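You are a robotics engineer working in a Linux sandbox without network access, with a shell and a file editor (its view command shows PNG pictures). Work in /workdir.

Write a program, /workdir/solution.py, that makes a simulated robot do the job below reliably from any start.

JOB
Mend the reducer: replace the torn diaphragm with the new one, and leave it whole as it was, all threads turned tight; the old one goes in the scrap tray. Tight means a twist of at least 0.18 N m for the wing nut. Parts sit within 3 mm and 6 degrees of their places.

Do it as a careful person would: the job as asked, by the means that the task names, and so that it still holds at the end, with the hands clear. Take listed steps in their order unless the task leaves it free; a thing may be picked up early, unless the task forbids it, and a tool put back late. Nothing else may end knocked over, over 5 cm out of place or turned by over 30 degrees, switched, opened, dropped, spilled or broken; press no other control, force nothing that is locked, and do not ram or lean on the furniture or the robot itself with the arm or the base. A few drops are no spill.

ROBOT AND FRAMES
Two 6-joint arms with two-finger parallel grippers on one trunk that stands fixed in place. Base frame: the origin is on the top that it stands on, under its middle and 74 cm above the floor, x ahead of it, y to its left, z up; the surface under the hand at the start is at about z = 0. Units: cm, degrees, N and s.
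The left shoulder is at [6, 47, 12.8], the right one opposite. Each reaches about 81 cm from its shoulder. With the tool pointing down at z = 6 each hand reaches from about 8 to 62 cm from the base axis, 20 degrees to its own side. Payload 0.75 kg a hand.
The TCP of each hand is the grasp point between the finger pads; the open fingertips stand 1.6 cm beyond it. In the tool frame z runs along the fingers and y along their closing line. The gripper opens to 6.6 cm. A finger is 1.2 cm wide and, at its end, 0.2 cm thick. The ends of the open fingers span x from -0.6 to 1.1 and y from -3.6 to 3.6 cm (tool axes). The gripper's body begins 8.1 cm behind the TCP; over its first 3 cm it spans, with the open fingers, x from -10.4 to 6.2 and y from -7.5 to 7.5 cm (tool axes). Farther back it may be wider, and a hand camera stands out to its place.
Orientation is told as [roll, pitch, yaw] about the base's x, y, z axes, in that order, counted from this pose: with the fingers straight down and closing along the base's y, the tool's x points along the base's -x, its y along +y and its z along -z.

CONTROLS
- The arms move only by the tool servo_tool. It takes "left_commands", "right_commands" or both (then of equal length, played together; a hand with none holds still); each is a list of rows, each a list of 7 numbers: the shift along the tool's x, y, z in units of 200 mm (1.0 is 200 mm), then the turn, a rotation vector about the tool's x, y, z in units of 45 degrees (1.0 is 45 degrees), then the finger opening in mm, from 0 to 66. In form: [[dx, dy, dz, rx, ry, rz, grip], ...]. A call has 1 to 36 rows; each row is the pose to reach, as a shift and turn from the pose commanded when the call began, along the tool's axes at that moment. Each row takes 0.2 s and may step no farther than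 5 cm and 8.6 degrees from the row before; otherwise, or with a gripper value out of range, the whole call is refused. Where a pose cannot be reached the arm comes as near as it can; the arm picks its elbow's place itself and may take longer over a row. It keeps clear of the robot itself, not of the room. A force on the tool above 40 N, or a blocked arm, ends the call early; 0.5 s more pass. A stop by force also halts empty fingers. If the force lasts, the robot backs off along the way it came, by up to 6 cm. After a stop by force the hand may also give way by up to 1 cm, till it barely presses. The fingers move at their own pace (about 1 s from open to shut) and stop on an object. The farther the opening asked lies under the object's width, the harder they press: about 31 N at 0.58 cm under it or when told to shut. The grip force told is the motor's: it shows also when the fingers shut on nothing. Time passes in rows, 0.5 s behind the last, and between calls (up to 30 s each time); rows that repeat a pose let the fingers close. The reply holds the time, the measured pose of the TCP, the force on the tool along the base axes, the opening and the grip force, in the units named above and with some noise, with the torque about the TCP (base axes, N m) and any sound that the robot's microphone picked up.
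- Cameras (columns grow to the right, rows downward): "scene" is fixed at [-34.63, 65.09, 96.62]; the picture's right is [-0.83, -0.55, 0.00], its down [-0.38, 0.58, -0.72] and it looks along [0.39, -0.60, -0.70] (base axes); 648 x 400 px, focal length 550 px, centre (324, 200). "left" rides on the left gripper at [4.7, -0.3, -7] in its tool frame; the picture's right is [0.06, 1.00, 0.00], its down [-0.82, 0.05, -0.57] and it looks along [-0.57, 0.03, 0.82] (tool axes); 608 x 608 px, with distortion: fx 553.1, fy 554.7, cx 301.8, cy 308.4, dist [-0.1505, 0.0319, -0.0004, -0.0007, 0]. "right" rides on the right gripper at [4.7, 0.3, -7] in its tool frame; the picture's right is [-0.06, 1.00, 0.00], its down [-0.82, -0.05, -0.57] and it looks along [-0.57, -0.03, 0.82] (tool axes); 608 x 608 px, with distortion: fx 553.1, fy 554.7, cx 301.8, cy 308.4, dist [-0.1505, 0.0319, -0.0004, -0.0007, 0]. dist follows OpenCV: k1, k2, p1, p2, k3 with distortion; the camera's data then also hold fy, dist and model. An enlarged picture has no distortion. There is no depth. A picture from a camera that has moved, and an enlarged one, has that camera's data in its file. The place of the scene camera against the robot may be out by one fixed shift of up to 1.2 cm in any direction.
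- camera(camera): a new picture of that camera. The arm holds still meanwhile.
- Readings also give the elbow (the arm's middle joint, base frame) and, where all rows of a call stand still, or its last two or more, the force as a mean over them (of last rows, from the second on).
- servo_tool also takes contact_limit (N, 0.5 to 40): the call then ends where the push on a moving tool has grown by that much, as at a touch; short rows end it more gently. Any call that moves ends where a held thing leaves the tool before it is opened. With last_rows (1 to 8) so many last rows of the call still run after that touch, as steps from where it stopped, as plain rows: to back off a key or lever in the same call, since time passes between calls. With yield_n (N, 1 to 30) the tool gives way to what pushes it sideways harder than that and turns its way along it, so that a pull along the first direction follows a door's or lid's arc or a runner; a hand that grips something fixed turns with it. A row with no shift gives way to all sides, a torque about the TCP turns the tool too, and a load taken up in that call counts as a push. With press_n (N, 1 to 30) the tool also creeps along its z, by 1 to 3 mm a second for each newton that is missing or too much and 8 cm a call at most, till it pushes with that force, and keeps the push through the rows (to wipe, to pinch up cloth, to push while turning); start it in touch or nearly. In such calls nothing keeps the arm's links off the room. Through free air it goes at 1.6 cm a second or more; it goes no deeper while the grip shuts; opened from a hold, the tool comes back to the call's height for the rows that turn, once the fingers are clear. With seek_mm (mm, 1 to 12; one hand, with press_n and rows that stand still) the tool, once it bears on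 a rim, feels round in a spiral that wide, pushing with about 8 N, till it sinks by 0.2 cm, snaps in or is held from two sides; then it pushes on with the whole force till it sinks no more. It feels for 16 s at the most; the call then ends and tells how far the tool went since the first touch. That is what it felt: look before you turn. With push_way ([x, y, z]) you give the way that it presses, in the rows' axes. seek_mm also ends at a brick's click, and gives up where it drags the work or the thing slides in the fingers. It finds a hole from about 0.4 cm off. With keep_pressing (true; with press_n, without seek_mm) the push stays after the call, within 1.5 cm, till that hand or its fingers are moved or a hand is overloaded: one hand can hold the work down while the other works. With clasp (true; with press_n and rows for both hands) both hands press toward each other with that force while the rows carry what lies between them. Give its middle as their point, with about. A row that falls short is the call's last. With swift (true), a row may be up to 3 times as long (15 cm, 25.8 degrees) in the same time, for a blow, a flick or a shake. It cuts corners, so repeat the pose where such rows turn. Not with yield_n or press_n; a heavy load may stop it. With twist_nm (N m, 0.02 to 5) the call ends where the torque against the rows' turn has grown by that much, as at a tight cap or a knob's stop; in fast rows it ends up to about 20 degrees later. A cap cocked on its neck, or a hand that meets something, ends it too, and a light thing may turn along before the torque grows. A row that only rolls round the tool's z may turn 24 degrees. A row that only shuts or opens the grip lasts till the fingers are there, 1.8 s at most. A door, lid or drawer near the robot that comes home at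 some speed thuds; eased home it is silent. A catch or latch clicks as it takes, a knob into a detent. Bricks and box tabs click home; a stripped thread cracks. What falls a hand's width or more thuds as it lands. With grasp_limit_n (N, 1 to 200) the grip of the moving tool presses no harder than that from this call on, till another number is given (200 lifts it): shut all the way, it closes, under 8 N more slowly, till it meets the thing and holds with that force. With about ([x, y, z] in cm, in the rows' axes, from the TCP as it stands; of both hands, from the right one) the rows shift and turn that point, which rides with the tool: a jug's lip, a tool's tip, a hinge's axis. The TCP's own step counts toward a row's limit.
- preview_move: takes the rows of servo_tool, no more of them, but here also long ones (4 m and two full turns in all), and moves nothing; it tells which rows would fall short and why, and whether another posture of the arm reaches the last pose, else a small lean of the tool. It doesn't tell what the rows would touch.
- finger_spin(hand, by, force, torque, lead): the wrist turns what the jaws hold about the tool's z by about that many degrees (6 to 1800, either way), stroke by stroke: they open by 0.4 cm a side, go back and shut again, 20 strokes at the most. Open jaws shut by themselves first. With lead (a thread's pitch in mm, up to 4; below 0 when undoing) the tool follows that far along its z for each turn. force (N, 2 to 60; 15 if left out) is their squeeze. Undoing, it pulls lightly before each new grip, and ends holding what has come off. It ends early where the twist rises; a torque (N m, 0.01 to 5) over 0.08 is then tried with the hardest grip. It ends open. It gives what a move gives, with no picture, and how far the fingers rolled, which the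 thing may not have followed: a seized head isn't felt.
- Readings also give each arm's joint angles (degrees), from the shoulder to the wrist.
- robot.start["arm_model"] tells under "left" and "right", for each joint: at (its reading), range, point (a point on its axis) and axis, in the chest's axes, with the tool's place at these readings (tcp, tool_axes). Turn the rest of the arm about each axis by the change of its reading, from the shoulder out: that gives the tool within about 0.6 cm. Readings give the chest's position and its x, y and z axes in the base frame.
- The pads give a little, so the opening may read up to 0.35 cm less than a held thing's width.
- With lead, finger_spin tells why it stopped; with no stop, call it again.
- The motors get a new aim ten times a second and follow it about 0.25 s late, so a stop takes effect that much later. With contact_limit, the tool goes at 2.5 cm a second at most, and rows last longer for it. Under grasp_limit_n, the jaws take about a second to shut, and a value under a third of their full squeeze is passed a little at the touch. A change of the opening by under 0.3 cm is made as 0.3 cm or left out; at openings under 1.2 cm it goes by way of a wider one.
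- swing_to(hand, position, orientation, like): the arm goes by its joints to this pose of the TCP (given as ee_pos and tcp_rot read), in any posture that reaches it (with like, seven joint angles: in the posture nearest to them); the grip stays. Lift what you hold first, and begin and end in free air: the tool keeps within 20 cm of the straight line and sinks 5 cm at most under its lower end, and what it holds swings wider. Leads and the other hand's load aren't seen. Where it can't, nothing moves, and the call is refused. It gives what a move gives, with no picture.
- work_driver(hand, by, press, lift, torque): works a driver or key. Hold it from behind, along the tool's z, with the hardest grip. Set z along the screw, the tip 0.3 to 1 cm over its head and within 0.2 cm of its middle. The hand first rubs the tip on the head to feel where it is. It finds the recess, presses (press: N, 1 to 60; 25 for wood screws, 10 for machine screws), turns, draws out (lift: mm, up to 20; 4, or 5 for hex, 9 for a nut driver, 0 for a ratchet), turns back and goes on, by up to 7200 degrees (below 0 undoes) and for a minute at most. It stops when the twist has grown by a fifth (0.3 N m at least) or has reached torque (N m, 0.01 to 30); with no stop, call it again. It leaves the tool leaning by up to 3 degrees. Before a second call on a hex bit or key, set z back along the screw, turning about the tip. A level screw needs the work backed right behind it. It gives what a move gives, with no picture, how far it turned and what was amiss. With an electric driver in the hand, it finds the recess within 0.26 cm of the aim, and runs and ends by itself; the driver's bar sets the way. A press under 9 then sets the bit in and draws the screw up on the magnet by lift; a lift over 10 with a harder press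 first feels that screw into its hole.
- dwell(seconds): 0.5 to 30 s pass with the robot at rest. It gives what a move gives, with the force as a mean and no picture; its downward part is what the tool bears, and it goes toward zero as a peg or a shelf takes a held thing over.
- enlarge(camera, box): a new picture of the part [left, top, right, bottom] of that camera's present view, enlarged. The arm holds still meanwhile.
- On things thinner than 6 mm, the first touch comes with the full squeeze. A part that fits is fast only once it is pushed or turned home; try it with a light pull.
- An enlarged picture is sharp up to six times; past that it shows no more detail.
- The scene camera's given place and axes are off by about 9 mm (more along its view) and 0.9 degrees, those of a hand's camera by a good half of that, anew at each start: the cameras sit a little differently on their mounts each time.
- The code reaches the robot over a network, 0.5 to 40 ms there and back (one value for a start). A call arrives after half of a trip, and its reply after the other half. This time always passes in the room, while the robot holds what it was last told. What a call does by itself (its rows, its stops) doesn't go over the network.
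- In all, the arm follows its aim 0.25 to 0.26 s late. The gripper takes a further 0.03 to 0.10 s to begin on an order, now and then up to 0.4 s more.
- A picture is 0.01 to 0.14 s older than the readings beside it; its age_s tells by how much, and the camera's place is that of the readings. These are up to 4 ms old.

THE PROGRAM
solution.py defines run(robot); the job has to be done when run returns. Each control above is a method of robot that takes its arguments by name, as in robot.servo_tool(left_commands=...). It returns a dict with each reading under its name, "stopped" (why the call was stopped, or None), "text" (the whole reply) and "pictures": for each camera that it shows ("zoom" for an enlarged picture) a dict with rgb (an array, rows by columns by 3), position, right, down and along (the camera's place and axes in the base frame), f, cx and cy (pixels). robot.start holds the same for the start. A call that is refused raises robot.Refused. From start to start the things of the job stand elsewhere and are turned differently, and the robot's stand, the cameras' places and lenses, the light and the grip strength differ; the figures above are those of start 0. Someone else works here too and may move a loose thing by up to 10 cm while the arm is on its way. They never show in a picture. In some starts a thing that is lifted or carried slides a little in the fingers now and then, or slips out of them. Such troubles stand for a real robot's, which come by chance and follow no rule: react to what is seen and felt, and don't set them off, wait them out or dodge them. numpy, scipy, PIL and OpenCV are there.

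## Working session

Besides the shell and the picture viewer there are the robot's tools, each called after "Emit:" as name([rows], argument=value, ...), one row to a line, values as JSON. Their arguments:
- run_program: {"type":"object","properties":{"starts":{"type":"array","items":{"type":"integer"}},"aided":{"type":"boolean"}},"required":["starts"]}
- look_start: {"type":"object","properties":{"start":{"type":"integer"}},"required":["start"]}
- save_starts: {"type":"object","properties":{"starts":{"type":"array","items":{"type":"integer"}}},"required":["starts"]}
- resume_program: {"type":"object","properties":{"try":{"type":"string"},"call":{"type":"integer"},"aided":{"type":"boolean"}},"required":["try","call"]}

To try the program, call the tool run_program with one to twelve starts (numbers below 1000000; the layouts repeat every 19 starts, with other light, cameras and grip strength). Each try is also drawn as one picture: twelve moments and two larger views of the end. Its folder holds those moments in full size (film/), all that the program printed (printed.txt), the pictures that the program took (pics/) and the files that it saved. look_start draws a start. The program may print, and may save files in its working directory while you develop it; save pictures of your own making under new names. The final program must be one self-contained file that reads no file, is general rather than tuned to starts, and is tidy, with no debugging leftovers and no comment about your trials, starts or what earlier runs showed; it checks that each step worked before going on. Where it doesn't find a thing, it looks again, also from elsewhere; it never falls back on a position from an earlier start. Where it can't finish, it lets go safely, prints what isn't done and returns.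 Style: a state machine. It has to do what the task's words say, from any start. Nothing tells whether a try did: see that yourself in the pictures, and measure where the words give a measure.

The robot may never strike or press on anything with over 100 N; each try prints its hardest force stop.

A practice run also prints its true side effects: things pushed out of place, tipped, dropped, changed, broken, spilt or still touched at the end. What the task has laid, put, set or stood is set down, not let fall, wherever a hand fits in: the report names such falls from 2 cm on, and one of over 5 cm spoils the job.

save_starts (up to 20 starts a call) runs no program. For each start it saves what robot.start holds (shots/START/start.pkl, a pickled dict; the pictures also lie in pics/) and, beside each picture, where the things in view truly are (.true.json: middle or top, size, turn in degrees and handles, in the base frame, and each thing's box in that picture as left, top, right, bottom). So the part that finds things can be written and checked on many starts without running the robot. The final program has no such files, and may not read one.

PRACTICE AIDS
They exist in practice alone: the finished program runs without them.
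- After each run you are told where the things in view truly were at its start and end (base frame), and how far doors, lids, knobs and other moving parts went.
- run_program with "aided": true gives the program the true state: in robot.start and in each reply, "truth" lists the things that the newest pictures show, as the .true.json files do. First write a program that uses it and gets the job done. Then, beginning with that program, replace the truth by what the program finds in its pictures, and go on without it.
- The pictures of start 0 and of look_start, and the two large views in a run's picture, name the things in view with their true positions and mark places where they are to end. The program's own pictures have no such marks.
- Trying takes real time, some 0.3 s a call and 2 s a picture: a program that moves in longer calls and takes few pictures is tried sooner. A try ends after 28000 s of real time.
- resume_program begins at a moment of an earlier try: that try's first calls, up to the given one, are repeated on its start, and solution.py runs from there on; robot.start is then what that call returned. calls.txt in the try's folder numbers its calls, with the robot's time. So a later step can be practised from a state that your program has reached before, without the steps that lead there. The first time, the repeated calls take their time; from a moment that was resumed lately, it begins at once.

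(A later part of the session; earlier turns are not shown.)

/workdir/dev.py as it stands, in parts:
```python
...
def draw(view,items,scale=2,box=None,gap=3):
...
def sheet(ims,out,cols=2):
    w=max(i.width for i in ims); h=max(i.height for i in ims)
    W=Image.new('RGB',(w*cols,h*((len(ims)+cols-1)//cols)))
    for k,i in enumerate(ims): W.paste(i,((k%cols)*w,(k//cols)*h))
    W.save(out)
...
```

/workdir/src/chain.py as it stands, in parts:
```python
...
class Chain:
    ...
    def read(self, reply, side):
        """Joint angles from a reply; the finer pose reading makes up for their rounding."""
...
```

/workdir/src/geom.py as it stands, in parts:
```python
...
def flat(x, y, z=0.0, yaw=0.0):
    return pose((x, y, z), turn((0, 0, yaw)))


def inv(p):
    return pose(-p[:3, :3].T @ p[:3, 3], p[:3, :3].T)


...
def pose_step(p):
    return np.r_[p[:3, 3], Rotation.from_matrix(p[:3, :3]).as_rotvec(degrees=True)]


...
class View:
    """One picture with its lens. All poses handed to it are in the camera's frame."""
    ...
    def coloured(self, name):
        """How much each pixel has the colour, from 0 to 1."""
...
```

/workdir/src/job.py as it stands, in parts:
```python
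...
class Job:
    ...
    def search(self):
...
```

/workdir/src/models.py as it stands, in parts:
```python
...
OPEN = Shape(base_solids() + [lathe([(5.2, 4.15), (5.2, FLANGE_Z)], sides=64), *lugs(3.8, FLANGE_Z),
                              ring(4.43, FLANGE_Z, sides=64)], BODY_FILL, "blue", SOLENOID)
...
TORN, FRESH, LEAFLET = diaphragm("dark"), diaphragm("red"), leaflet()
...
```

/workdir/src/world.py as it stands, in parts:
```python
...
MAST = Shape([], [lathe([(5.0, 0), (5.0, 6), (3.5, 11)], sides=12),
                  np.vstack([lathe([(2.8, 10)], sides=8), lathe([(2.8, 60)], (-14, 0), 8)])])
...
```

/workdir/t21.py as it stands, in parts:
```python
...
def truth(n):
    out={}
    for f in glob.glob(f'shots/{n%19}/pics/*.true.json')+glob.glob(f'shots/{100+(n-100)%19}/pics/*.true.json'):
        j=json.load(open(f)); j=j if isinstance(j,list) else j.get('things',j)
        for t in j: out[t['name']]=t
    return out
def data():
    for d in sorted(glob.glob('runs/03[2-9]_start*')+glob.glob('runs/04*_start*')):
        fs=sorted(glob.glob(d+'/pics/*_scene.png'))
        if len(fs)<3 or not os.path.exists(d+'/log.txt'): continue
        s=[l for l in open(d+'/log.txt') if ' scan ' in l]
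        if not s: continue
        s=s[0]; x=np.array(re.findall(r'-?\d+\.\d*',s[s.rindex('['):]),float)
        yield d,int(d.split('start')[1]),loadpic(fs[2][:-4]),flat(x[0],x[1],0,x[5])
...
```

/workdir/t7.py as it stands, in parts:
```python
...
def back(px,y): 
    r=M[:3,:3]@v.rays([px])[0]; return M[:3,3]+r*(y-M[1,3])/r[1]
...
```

```bash
cd /workdir && cat src/job.py src/devlib.py devlib.py 2>/dev/null; cat ed.py s1.sh
```

```text
from hand import *

# ---------------------------------------------------------------- the job, as a state machine


class State(enum.Enum):
    """Each state is run by the method of its name, which returns the next state."""

    CLEAR_VIEW = "clear the view of the table"
    SURVEY = "find the reducer and its leaflet"
    SEARCH = "find the loose things"
    UNDO_NUTS = "take off the wing nuts"
    LIFT_COVER = "lift off the cover"
    SCRAP_TORN = "put the torn diaphragm in the scrap tray"
    SEAT_NEW = "seat the new diaphragm"
    REFIT_COVER = "put the cover back"
    START_NUTS = "put the wing nuts on their studs"
    RUN_NUTS = "run the wing nuts down"
    TIGHTEN_NUTS = "turn the wing nuts tight"
    FINISH = "take the hands away"
    RECOVER = "get clear after a trouble"
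    GIVE_UP = "let go and stop"


class Job:
    TRIES = 6       # troubles that one state may meet

    def __init__(self, robot):
        self.robot, self.bench = robot, Bench()
        self.hands = [Hand(robot, side, self.bench) for side in ("left", "right")]
        self.pending = State.CLEAR_VIEW         # the step to go on with after a recovery or a search
        self.troubles = collections.Counter()

    def run(self):
        state = State.CLEAR_VIEW
        while state is not None:
            if state not in (State.SEARCH, State.RECOVER, State.GIVE_UP):
                self.pending = state
            log('=====', state.name); STAGE[0] = state.name
            try:
                state = getattr(self, state.name.lower())()
            except (Trouble, self.robot.Refused) as trouble:
                print(f"Trouble in the step '{state.value}': {trouble}")
                log('TROUBLE', trouble)
                self.troubles[self.pending] += 1
                state = State.RECOVER if self.troubles[self.pending] <= self.TRIES else State.GIVE_UP

    # -- helpers

    def call(self, at, thing=None, goal=None):
        """The hand best fit to work at a place, or to take a thing from there to a goal or else to a free spot.

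        The other one gets out of the way."""
        def effort(hand):
            reach = norm(at[:2, 3] - hand.base) - 2 * hand.sign
            if thing is None:
                return reach
            try:
                hand.plan_grasp(thing, goal)
                return reach + (2 * apart(self.bench.free_spot(hand, thing), at) if goal is None else 0.0)
            except Trouble:
                return np.inf

        chosen, other = sorted(self.hands, key=effort)
        other.park()
        return chosen

    def outlooks(self):
        """Pictures of the table with their camera's pose and what blocks them: the scene, then from the hands held high."""
        for hand in self.hands:
            hand.park()
        scene = View(self.robot.camera(camera="scene")["pictures"]["scene"])
        yield scene, scene.told, []
        for look in (105, 70, 140):
            for hand in self.hands:
                hand.park(look)
                yield hand.look(), hand.camera, [(fingers(hand.gap), inv(hand.mount))]

    def scan(self, shape, yaws, least, step=12):
        """Places on the table where a shape seems to stand, from one outlook after the other."""
        bench = self.bench
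        known = [(MAST, np.eye(4)), (OPEN, bench.reducer), (LEAFLET, bench.leaflet)]
        known += [(thing.shape, thing.at) for thing in bench.things if not thing.lost]
        for view, camera, blockers in self.outlooks():
            back = inv(camera)
            guesses = [back @ flat(x, y, 0, yaw) for x in range(0, 66, step) for y in range(-48, 49, step) for yaw in yaws]
            guesses = [g for g in guesses if g[2, 3] > 20 and view.inside(view.project(g[None, :3, 3]), -20)[0]]
            blockers += [(other, back @ at) for other, at in known if at is not None]
            window = 0.65 * step * view.focal[0] / min(g[2, 3] for g in guesses)
            fit = view.search(shape, guesses, window, [3, 3, 0.1, 0.3, 0.3, 10], blockers, {FRESH: 1, NUT: 1, LEAFLET: 3}.get(shape, 2), 12)
            log('scan', fit, fit.merit, pose_step(camera @ fit.at)); dump(view, [(shape, fit.at)] + blockers, 'scan')
            if fit.merit > least and fit.count > 0.5 * len(view.edges(shape, fit.at)[0]):
                yield upright(camera @ fit.at, 0.0)

    # -- the states

    def clear_view(self):
        for hand in self.hands:
            hand.withdraw()
        return State.SURVEY

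    def survey(self):
        bench = self.bench
        for at in self.scan(CLOSED, range(0, 360, 15), 0.36):
            bench.place_reducer(at)
            bench.leaflet = next(self.scan(LEAFLET, range(-48, 49, 8), 0.35), None)
            if bench.leaflet is None:
                break
            for hand in self.hands:
                hand.learn_errors()
                hand.park()
            self.pending = State.UNDO_NUTS
            return State.SEARCH
        raise Trouble("the reducer or its leaflet isn't found")

    def search(self):
        for thing in self.bench.things:
            if thing.lost:
                yaws = range(0, thing.period or 1, 15)
                for thing.at in itertools.chain(self.bench.resting_places(thing), self.scan(thing.shape, yaws, 0.33)):
                    with contextlib.suppress(Trouble):
                        self.call(thing.at).find(thing)
                        break
                else:
                    raise Trouble(f"the {thing.name} isn't found anywhere")
        return self.pending

    def undo_nuts(self):
        bench = self.bench
        for nut in bench.nuts:
            if nut.stage == "fast" and bench.on_reducer(nut.at):
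                hand = self.call(bench.reducer @ nut.stud)
                hand.undo(nut)
                hand.put_aside()
            nut.stage = "off"
        return State.LIFT_COVER

    def lift_cover(self):
        bench, cover = self.bench, self.bench.cover
        if bench.on_reducer(cover.at):
            hand = self.call(cover.at, cover)
            hand.take(cover)
            hand.put_aside()
        return State.SCRAP_TORN

    def scrap_torn(self):
        bench, torn = self.bench, self.bench.torn
        if not bench.in_tray(torn):
            hand = self.call(bench.tray.at, torn, raised(bench.tray.at, TRAY_FLOOR))
            hand.find(bench.tray)
            floor = upright(bench.tray.at, TRAY_FLOOR)
            hand.take(torn, floor)
            hand.set_down(floor, hand.bearing(floor[:, 3]))
            hand.find(bench.tray)
            hand.find(torn)
        if not bench.in_tray(torn):
            raise Trouble("the torn diaphragm doesn't lie in the tray")
        return State.SEAT_NEW

    def put_in_place(self, thing, entry):
        """Takes a thing to its seat on the reducer, and sees that it sits there."""
        goal = self.bench.reducer @ thing.seat
        hand = self.call(thing.at, thing, goal)
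        hand.take(thing, goal)
        hand.fit_on(entry, None if thing.period else hand.bearing(goal[:, 3]))
        hand.release()
        if not hand.sits(thing):
            raise Trouble(f"the {thing.name} doesn't sit in its place")

    def seat_new(self):
        self.put_in_place(self.bench.fresh, FLANGE_Z + 0.1)
        return State.REFIT_COVER

    def refit_cover(self):
        self.put_in_place(self.bench.cover, STUD_TOP)
        return State.START_NUTS

    def start_nuts(self):
        for nut in self.bench.nuts:
            if nut.stage == "off":
                hand = self.call(nut.at, nut, self.bench.reducer @ nut.seat)
                hand.take(nut)
                hand.fit_on(STUD_TOP, hand.sweep_start(nut) + SWEEP - 30)
                hand.release()
                nut.stage, nut.turns = "started", THREAD_TURNS
                return State.RUN_NUTS
        return State.TIGHTEN_NUTS

    def run_nuts(self):
        for nut in self.bench.nuts:
            if nut.stage == "started":
                hand = self.call(nut.at)
                hand.run_down(nut)
                hand.read_nut(nut)
                log('turns', nut.turns, nut.at[2, 3])
                if nut.at[2, 3] > LUG_TOP + (0.25 if nut.turns > 1.5 else 0.45):
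                    nut.turns = THREAD_TURNS - 1
                    hand.undo(nut)
                    nut.stage = "off"
                    raise Trouble("a wing nut binds on its way down")
                nut.stage = "down"
        return State.START_NUTS

    def tighten_nuts(self):
        for nut in reversed(self.bench.nuts):
            if nut.stage == "down":
                if not self.call(nut.at).tighten(nut):
                    nut.stage, self.pending = "started", State.RUN_NUTS
                    raise Trouble("a wing nut isn't down tight")
                nut.stage = "tight"
        return State.FINISH

    def finish(self):
        for hand in self.hands:
            hand.park()
        print("The reducer is mended.")

    def recover(self):
        for hand in self.hands:
            if hand.held is not None:
                hand.put_aside()
            elif hand.tool[2, 3] < 12:
                hand.release(min(hand.gap + 1.0, 6.6))
        return self.pending if self.pending in (State.CLEAR_VIEW, State.SURVEY) else State.SEARCH

    def give_up(self):
        for hand in self.hands:
            with contextlib.suppress(Trouble, self.robot.Refused):
                if hand.held is not None:
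                    hand.put_aside()
                hand.park()
        steps = list(State)
        print("Not done:", "; ".join(step.value for step in steps[steps.index(self.pending):steps.index(State.FINISH)]))


def run(robot):
    Job(robot).run()
import inspect, pickle, time as _time
from PIL import Image, ImageDraw
np.set_printoptions(suppress=True,linewidth=200,precision=2)
CALLS=[]; DUMPS=[0]; STAGE=['']; NCALL=[0]; LAST=[None]
def log(*a):
    f=lambda x: '%.2f/%d/c%.1f'%(x.score,x.count,x.colour) if isinstance(x,Fit) else '%.2f'%x if isinstance(x,float) else str(x)
    with open('log.txt','a') as o: print('[%d c%d]'%(DUMPS[0],NCALL[0]),*map(f,a),file=o)
def dump(view,items,tag):
    im=Image.fromarray(view.rgb); d=ImageDraw.Draw(im); sh,at=items[0]
    if at[2,3]>1:
        for u,v in view.edges(sh,at,items[1:],4)[1]: d.point([(u,v),(u+1,v)],fill=(0,255,0))
    im.save('d%03d_%s.jpg'%(DUMPS[0],tag),quality=85); DUMPS[0]+=1
class Spy:
    def __init__(s,robot): s.r=robot; s.start=robot.start; s.Refused=robot.Refused; s.seen={}
    def __getattr__(s,name):
        def f(**k):
            NCALL[0]+=1; r=getattr(s.r,name)(**k); LAST[0]=r
            if name!='camera': CALLS.append((NCALL[0],k,{a:b for a,b in r.items() if a not in('pictures','truth','text')},[f.function for f in inspect.stack(0)[1:6]]))
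            if r.get('sound'): log('SOUND',r['sound'])
            if r.get('stopped') and 'twist' not in r['stopped']: log('STOPPED',r['stopped'][:150])
            if name=='camera':
                for t in r.get('truth') or []:
                    if t['name'] in('scrap','lid','white spirit bottle'): continue
                    c=np.array([*t['centre'],t['yaw'],t.get('tilt',0)],float); old=s.seen.setdefault(t['name'],[])
                    if not any(norm((c-o)*(1,1,1,0,0.1))<0.3 for o in old[-3:]): old.append(c); log('   truth',t['name'],c)
            return r
        return f
def _look(self):
    v=_old_look(self); r=LAST[0]; pic=r['pictures'][self.side]
    m=dict(n=DUMPS[0],call=NCALL[0],side=self.side,q=self.q,errors=self.errors,mount=self.mount,tool=self.tool,gap=self.gap,held=self.held and self.held.name,hold=self.hold,truth=r.get('truth'),time=r.get('time'),stage=STAGE[0],pic={k:x for k,x in pic.items() if k!='rgb'})
    pickle.dump(m,open('meta.pkl','ab'))
    return v
_old_look=Arm.look; Arm.look=_look
def run(robot):
    job=Job(Spy(robot))
    try: job.run()
    finally: pickle.dump((CALLS,{k:v for k,v in robot.start.items() if k!='pictures'}),open('calls.pkl','wb')); log('end',LAST[0].get('time'),'cpu',_time.process_time())
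def sub(f,a,b):
    f='/workdir/src/'+f+'.py' if '.' not in f else f
    s=open(f).read(); assert s.count(a)==1,(f,a,s.count(a)); open(f,'w').write(s.replace(a,b))
def span(f,a,b,new):
    f='/workdir/src/'+f+'.py'; s=open(f).read(); i=s.index(a); j=s.index(b,i+1) if b else len(s); open(f,'w').write(s[:i]+new+s[j:])
for r in "$@"; do echo == $r; grep -E "TROUBLE|above|entry|seen |sits|turns|end |STOPPED|SOUND" runs/$r/log.txt | cut -c1-${W:-120}; done
```

```bash
cd /workdir && cat t21.py dev.py && ls shots | head -60 && ls runs | tail -14 && ls runs/036_start34 | head -20 && python3 -c "
import json,glob
f=sorted(glob.glob('shots/100/pics/*scene*.true.json'))
print(f); print(open(f[0]).read()[:5000])"
```

```text
from dev import *
from job import *
import re
np.set_printoptions(suppress=True,precision=1,linewidth=220)
def truth(n):
    out={}
    for f in glob.glob(f'shots/{n%19}/pics/*.true.json')+glob.glob(f'shots/{100+(n-100)%19}/pics/*.true.json'):
        j=json.load(open(f)); j=j if isinstance(j,list) else j.get('things',j)
        for t in j: out[t['name']]=t
    return out
def data():
    for d in sorted(glob.glob('runs/03[2-9]_start*')+glob.glob('runs/04*_start*')):
        fs=sorted(glob.glob(d+'/pics/*_scene.png'))
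        if len(fs)<3 or not os.path.exists(d+'/log.txt'): continue
        s=[l for l in open(d+'/log.txt') if ' scan ' in l]
        if not s: continue
        s=s[0]; x=np.array(re.findall(r'-?\d+\.\d*',s[s.rindex('['):]),float)
        yield d,int(d.split('start')[1]),loadpic(fs[2][:-4]),flat(x[0],x[1],0,x[5])
if __name__=='__main__':
    ims=[]
    for d,n,pic,red in data():
        T=truth(n)
        if 'leaflet' not in T: continue
        off=red[:2,3]-T['reducer cover']['centre'][:2]; t=T['leaflet']; ref=flat(*(t['centre'][:2]+off),0,t['yaw']+90)
        o=[]
        for k in (0,9):
            p=dict(pic)
            if k: p['rgb']=cv2.morphologyEx(pic['rgb'],cv2.MORPH_CLOSE,np.ones((k,k),np.uint8))
            view=View(p); back=inv(view.told); step=12
            guesses=[back@flat(x,y,0,yaw) for x in range(0,66,step) for y in range(-48,49,step) for yaw in range(-48,49,8)]
            guesses=[g for g in guesses if g[2,3]>20 and view.inside(view.project(g[None,:3,3]),-20)[0]]
            bl=[(MAST,back),(OPEN,back@red)]
            fit=view.search(LEAFLET,guesses,0.65*step*view.focal[0]/min(g[2,3] for g in guesses),[3,3,.1,.3,.3,10],bl,3,12)
            e=pose_step(inv(ref)@view.told@fit.at)[[0,1,5]]
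            o+=['%.2f'%fit.merit,e]
        print(d[5:],*o,flush=True)
        if norm(e[:2])>2.5: ims.append(draw(view,[(LEAFLET,fit.at),(LEAFLET,back@ref)],0.7))
    if ims: sheet(ims[:9],'tmp/m.png',3)
import sys; sys.path.insert(0,'/workdir/src')
from geom import *
import pickle, json
from PIL import Image, ImageDraw
from scipy.optimize import least_squares
def draw(view,items,scale=2,box=None,gap=3):
    box=box or (0,0,*view.size)
    im=Image.fromarray(view.rgb).crop(box); im=im.resize((int(im.width*scale),int(im.height*scale)),Image.BICUBIC); d=ImageDraw.Draw(im)
    cols=[(0,255,0),(255,0,255),(0,255,255),(255,255,0),(255,0,0),(0,0,255)]
    for k,(sh,at) in enumerate(items):
        if not hasattr(sh,'corners'): continue
        _,px,_=view.edges(sh,at,[it for j,it in enumerate(items) if j!=k],gap)
        for u,v in (px-box[:2]+.5)*scale: d.rectangle([u-.5,v-.5,u+.5,v+.5],fill=cols[k%6])
    return im
def sheet(ims,out,cols=2):
    w=max(i.width for i in ims); h=max(i.height for i in ims)
    W=Image.new('RGB',(w*cols,h*((len(ims)+cols-1)//cols)))
    for k,i in enumerate(ims): W.paste(i,((k%cols)*w,(k//cols)*h))
    W.save(out)
def loadpic(f):
    p=json.load(open(f+'.json')); p['rgb']=np.asarray(Image.open(f+'.png').convert('RGB')); return p
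def bundle(make,P,free,data,iters=4,verbose=True,reach=(5,3,2,2)):
    """make(P)->(drawn,plain); data: list of [view,at,blockers]"""
    for it in range(iters):
        sh=Shape(*make(P)); cor=[]
        for v,at,bl in data:
            pts,px,n=v.edges(sh,at,bl); e,t=sh.last
            off,s=v.nearest_edges(px,n,reach[min(it,len(reach)-1)])
            cor.append((sh.ends[e],t,px+off[:,None]*n,n,s))
        x0=np.r_[[P[k] for k in free],np.zeros(6*len(data))]
        def res(x):
            Q=dict(P); Q.update(zip(free,x)); C=np.vstack(make(Q)[0]); out=[(x[:len(free)]-x0[:len(free)])*2, x[len(free):]*0.05]
            for k,((v,at,bl),(e,t,g,n,s)) in enumerate(zip(data,cor)):
                p=C[e[:,0]]*(1-t[:,None])+C[e[:,1]]*t[:,None]
                out.append(s*((v.project(apply(at@step_pose(x[len(free)+6*k:][:6]),p))-g)*n).sum(1))
            return np.concatenate(out)
        s=least_squares(res,x0,loss='cauchy',f_scale=0.7,max_nfev=12)
        P.update(zip(free,s.x))
        for k,d in enumerate(data): d[1]=d[1]@step_pose(s.x[len(free)+6*k:][:6])
        if verbose: print(it,'median',np.median(np.abs(s.fun)).round(3),{k:round(float(P[k]),3) for k in free})
    return P
import glob,os
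def metas(run):
    M=[]; f=open(f'/workdir/runs/{run}/meta.pkl','rb')
    try:
        while True: M.append(pickle.load(f))
    except EOFError: return M
def looks(run):
    fs=sorted((f for f in glob.glob(f'/workdir/runs/{run}/pics/*.png') if 'scene' not in f and not os.path.basename(f).startswith('000')),key=lambda f:int(os.path.basename(f).split('_')[0]))
    return list(zip(metas(run),[f[:-4] for f in fs]))
0
1
10
100
101
102
103
104
105
106
107
108
109
11
110
111
112
113
114
115
116
117
118
119
12
13
14
15
16
17
18
2
3
4
5
6
7
8
9
035_start27
035_start28
036_start25
036_start29
036_start30
036_start31
036_start33
036_start34
036_start35
036_start36
036_start37
036_start38
036_start43
036_start47
calls.pkl
calls.txt
d000_scan.jpg
d001_scan.jpg
d002_sight.jpg
d003_sight.jpg
d004_sight.jpg
d005_sight.jpg
d006_sight.jpg
d007_sight.jpg
d008_sight.jpg
d009_sight.jpg
d010_sight.jpg
d011_sight.jpg
d012_sight.jpg
d013_sight.jpg
d014_sight.jpg
d015_sight.jpg
d016_scan.jpg
d017_spot.jpg
['shots/100/pics/000_scene.true.json']
{"time_s": 0.0, "things": [{"name": "new diaphragm", "centre": [23.4, 15.8, 1.1], "size": [8.4, 8.4, 2.1], "yaw": -150.0, "tilt": 0, "foot_top_z": [0.0, 2.1], "box": [154, 151, 200, 194]}, {"name": "reducer cover", "centre": [24.5, -6.0, 7.1], "size": [15.0, 10.4, 4.2], "yaw": -90.0, "tilt": 0, "foot_top_z": [5.0, 9.2], "box": [249, 153, 334, 210]}, {"name": "wing nut", "centre": [24.5, 0.6, 6.5], "size": [3.2, 1.4, 1.7], "yaw": -90.0, "tilt": 0, "foot_top_z": [5.6, 7.3], "box": [245, 167, 263, 177]}, {"name": "wing nut", "centre": [24.5, -12.6, 6.5], "size": [3.2, 1.4, 1.7], "yaw": -90.0, "tilt": 0, "foot_top_z": [5.6, 7.3], "box": [319, 183, 338, 192]}, {"name": "scrap", "top": [24.5, -37.0, 0.4], "size": [14.4, 12.4], "yaw": -90.0}, {"name": "leaflet",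 "centre": [52.2, -2.9, 13.3], "size": [42.0, 19.3, 26.5], "yaw": -76.0, "tilt": 0, "foot_top_z": [0.0, 26.5], "box": [199, 0, 431, 105]}, {"name": "scrap tray", "centre": [24.5, -37.0, 1.4], "size": [15.0, 13.0, 2.8], "yaw": -90.0, "tilt": 0, "foot_top_z": [0.0, 2.8], "box": [415, 180, 511, 267]}]}
```

View /workdir/start0/pics/000_scene.png

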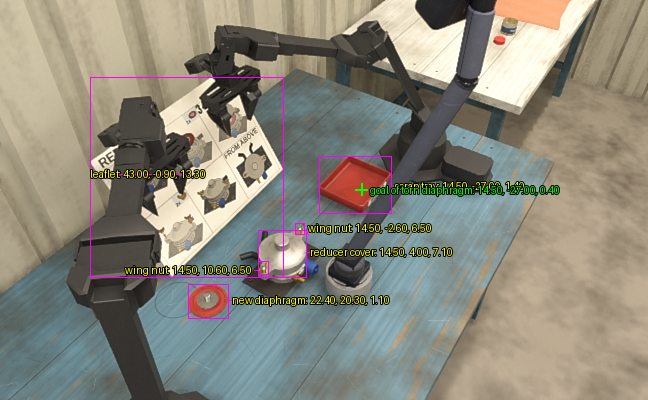

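```bash
cd /workdir && cat > t22.py <<'E'
from t21 import *
for n in range(19):
    T=truth(n)
    print(n,*[(k[:7],T[k]['centre'][:2],T[k]['yaw']) for k in ('reducer cover','leaflet','new diaphragm','scrap tray') if k in T])
E
python3 t22.py; time python3 t21.py
```

```text
0 ('reducer', [14.5, 4.0], -90.0) ('leaflet', [43.0, -0.9], -89.0) ('new dia', [22.4, 20.3], 78.0) ('scrap t', [14.5, -27.0], -90.0)
1 ('reducer', [14.5, 4.0], -90.0) ('leaflet', [41.0, 5.3], -71.0) ('new dia', [17.6, 33.5], 1.0) ('scrap t', [14.5, -27.0], -90.0)
2 ('reducer', [19.5, 9.0], -90.0) ('leaflet', [51.9, 8.1], -95.0) ('new dia', [11.2, 28.2], -34.0) ('scrap t', [19.5, -22.0], -90.0)
3 ('reducer', [19.5, 4.0], -90.0) ('leaflet', [46.3, -5.3], -110.0) ('new dia', [14.4, 30.1], -72.0) ('scrap t', [19.5, -27.0], -90.0)
4 ('reducer', [29.5, 9.0], -90.0) ('leaflet', [51.6, 3.4], -99.0) ('new dia', [11.9, 25.6], -103.0) ('scrap t', [29.5, -22.0], -90.0)
5 ('reducer', [24.5, -6.0], -90.0) ('leaflet', [52.2, -2.9], -76.0) ('new dia', [23.4, 15.8], -150.0) ('scrap t', [24.5, -37.0], -90.0)
6 ('reducer', [14.5, 9.0], -90.0) ('leaflet', [35.1, 20.7], -90.0) ('new dia', [15.1, 29.3], -70.0) ('scrap t', [14.5, -22.0], -90.0)
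7 ('reducer', [14.5, 4.0], -90.0) ('leaflet', [46.3, 9.2], -96.0) ('new dia', [15.2, 23.0], 162.0) ('scrap t', [14.5, -27.0], -90.0)
8 ('reducer', [19.5, -1.0], -90.0) ('leaflet', [45.0, -0.7], -92.0) ('new dia', [25.6, 22.1], 0.0) ('scrap t', [19.5, -32.0], -90.0)
9 ('reducer', [19.5, 4.0], -90.0) ('leaflet', [38.3, -5.7], -91.0) ('new dia', [7.3, 22.7], 133.0) ('scrap t', [19.5, -27.0], -90.0)
10 ('reducer', [24.5, 4.0], -90.0) ('leaflet', [50.2, 12.3], -85.0) ('new dia', [6.6, 29.2], -64.0) ('scrap t', [24.5, -27.0], -90.0)
11 ('reducer', [14.5, 4.0], -90.0) ('leaflet', [46.7, 5.8], -84.0) ('new dia', [24.8, 20.5], 86.0) ('scrap t', [14.5, -27.0], -90.0)
12 ('reducer', [14.5, 14.0], -90.0) ('leaflet', [40.1, 3.9], -79.0) ('new dia', [13.7, 29.5], 57.0) ('scrap t', [14.5, -17.0], -90.0)
13 ('reducer', [14.5, 14.0], -90.0) ('leaflet', [46.0, 5.6], -94.0) ('new dia', [27.4, 20.2], -111.0) ('scrap t', [14.5, -17.0], -90.0)
14 ('reducer', [14.5, 4.0], -90.0) ('leaflet', [36.6, 13.5], -87.0) ('new dia', [16.0, 19.6], -42.0) ('scrap t', [14.5, -27.0], -90.0)
15 ('reducer', [29.5, 9.0], -90.0) ('leaflet', [54.6, 16.1], -88.0) ('new dia', [13.1, 19.7], -45.0) ('scrap t', [29.5, -22.0], -90.0)
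16 ('reducer', [14.5, 4.0], -90.0) ('leaflet', [37.9, 0.6], -95.0) ('new dia', [10.1, 29.4], -5.0) ('scrap t', [14.5, -27.0], -90.0)
17 ('reducer', [14.5, 4.0], -90.0) ('leaflet', [38.1, 14.8], -81.0) ('new dia', [7.3, 24.4], -42.0) ('scrap t', [14.5, -27.0], -90.0)
18 ('reducer', [19.5, 9.0], -90.0) ('leaflet', [44.5, 7.0], -87.0) ('new dia', [15.0, 24.3], 11.0) ('scrap t', [19.5, -22.0], -90.0)
032_start12 0.90 [ 0.6 -0.2  0.3] 0.88 [ 0.7 -0.2  0.3]
032_start4 0.80 [ 0.2 -0.2  0.6] 0.76 [ 0.2 -0.2  0.7]
032_start5 0.54 [-1.5  0.4  1.1] 0.49 [-0.9  0.7  3.5]
032_start6 0.70 [ 1.3  0.4 -1.9] 0.67 [ 1.3  0.5 -1.7]
033_start13 0.63 [0.4 0.4 0.4] 0.59 [0.4 0.4 0.4]
033_start4 0.80 [ 0.2 -0.2  0.6] 0.76 [ 0.1 -0.2  0.7]
033_start5 0.54 [-1.5  0.5  1.1] 0.49 [-0.9  0.7  3.5]
033_start8 0.56 [ 2.8  0.3 -0.7] 0.52 [ 2.8  0.3 -0.7]
034_start20 0.91 [ 0.2 -0.5  0.1] 0.90 [ 0.3 -0.6  0.1]
034_start21 0.64 [-0.3  0.3  0.5] 0.60 [-0.3  0.3  0.4]
034_start22 0.66 [ 1.9 -0.  -1.3] 0.59 [ 1.9 -0.  -1.4]
034_start8 0.55 [ 2.8  0.3 -0.7] 0.52 [ 2.8  0.3 -0.7]
035_start21 0.64 [-0.3  0.3  0.5] 0.60 [-0.3  0.3  0.4]
035_start23 0.61 [ 0.1 -0.6  0.1] 0.64 [ 0.1 -0.6  0.3]
035_start25 0.55 [ 1.  -0.1 -1. ] 0.56 [ 0.9 -0.1 -1. ]
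035_start26 0.69 [ 2.5 -0.2 -1.7] 0.63 [ 2.7 -0.2 -2.2]
035_start27 0.62 [-0.9 -0.2  1.8] 0.59 [-0.9 -0.2  1.8]
035_start28 0.69 [-0.6 -0.4 -1.5] 0.64 [-0.7 -0.4 -1.6]
036_start25 0.55 [ 0.9 -0.1 -0.9] 0.56 [ 0.9 -0.1 -1. ]
036_start29 0.78 [0.  0.1 1. ] 0.75 [0.1 0.1 1. ]
036_start30 0.53 [-2.9 14.6 -1. ] 0.51 [-3.2 -0.4 -1.1]
036_start31 0.54 [ 1.  -0.2 -0.4] 0.53 [ 0.9 -0.  -0.1]
036_start33 0.52 [-0.7 13.   0.6] 0.47 [-0.8 13.1  0.7]
036_start34 0.55 [-0.6 -0.3 -0. ] 0.51 [-0.6 -0.3  0.1]
036_start35 0.69 [ 1.1 -0.7 -2.1] 0.63 [ 1.2 -0.7 -2.2]
036_start36 0.44 [-1.5 -2.  -0.5] 0.35 [-1.3 18.6 -0.3]
036_start37 0.29 [-0.6 -0.1  1.8] 0.33 [-1.2  1.1 -0.5]
036_start38 0.90 [0.3 0.  0.5] 0.89 [0.3 0.  0.6]
036_start43 0.64 [1.1 0.1 1.1] 0.60 [1.  0.1 1.2]
036_start47 0.59 [-1.   0.1 -0.1] 0.55 [-1.   0.2  0.1]
real	1m6.520s
user	1m6.543s
sys	0m0.116s
```

View /workdir/tmp/m.png

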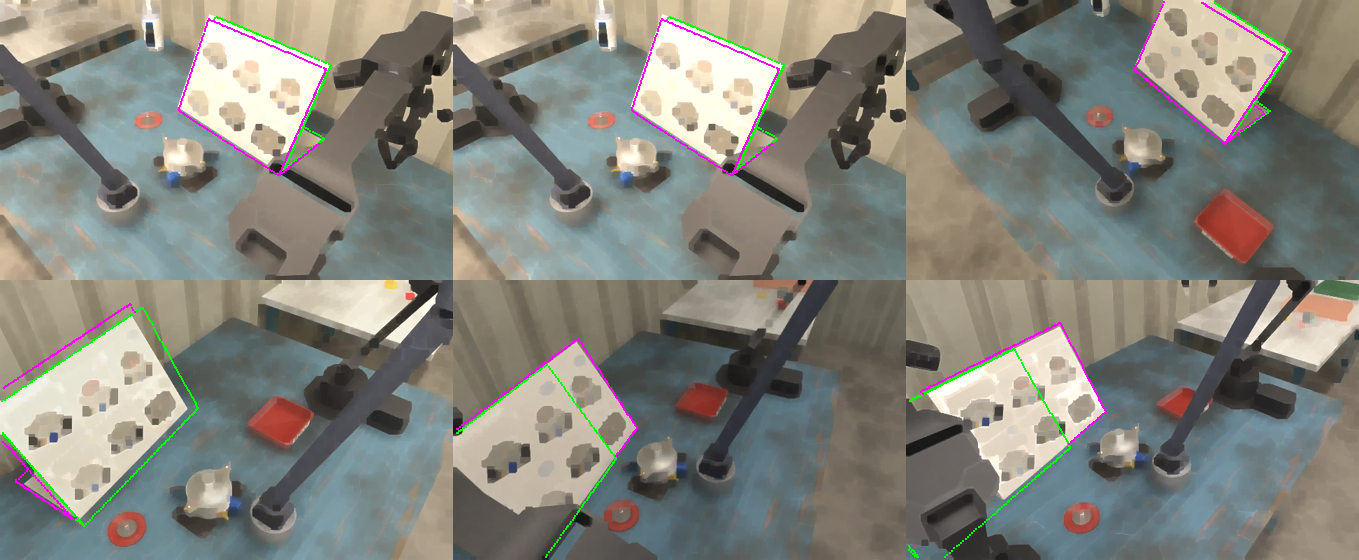

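```bash
cd /workdir && cat > t23.py <<'E'
from t21 import *
ims=[]
for d,n,pic,red in data():
    if n not in (30,33,36,37,8,26) or not d.startswith(('runs/036','runs/035','runs/034')): continue
    T=truth(n); off=red[:2,3]-T['reducer cover']['centre'][:2]; t=T['leaflet']; ref=flat(*(t['centre'][:2]+off),0,t['yaw']+90)
    view=View(pic); back=inv(view.told); bl=[(MAST,back),(OPEN,back@red)]
    for sig in ([3,3,.1,.3,.3,10],[3,3,1,1,1,10]):
        fit=view.search(LEAFLET,[back@ref],20,sig,bl,3,2)
        print(d,'%.2f %.2f %d %.2f'%(fit.merit,fit.score,fit.count,fit.colour),pose_step(inv(ref)@view.told@fit.at))
    im=draw(view,[(LEAFLET,fit.at)],1); ims+=[im,Image.fromarray((255*view.coloured('pale')).astype(np.uint8)).convert('RGB')]
sheet(ims,'tmp/m.png',4)
E
python3 t23.py
```

```text
runs/034_start8 0.55 0.58 291 0.89 [ 2.8  0.3  0.  -0.   0.1 -0.6]
runs/034_start8 0.62 0.65 301 0.91 [-0.5 -1.5  1.8 -0.4  0.7 -1. ]
runs/035_start26 0.69 0.73 232 0.92 [ 2.6 -0.2  0.   0.1  0.1 -1.9]
runs/035_start26 0.90 0.96 235 1.00 [-0.6 -0.9  2.3  1.   0.4 -0.5]
runs/036_start30 0.53 0.60 344 0.61 [-3.2 -0.4 -0.  -0.2  0.  -1.1]
runs/036_start30 0.65 0.68 333 0.71 [-1.7 -0.8 -1.2 -0.1  0.1 -1. ]
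runs/036_start33 0.46 0.48 323 0.90 [-0.5  0.1 -0.1  0.1 -0.1  0.9]
runs/036_start33 0.56 0.59 320 0.90 [ 0.2 -0.4 -0.7 -0.1  0.3  0.4]
runs/036_start36 0.39 0.43 321 0.65 [-1.4  4.2  0.   0.   0.  -0.5]
runs/036_start36 0.62 0.65 304 0.87 [ 0.9 -1.2 -1.5  0.3  0.9  0.1]
runs/036_start37 0.36 0.40 325 0.64 [-1.2  1.  -0.   0.   0.  -0.5]
runs/036_start37 0.50 0.52 312 0.71 [ 0.7 -1.5 -1.1  0.6  0.7  0.7]
```

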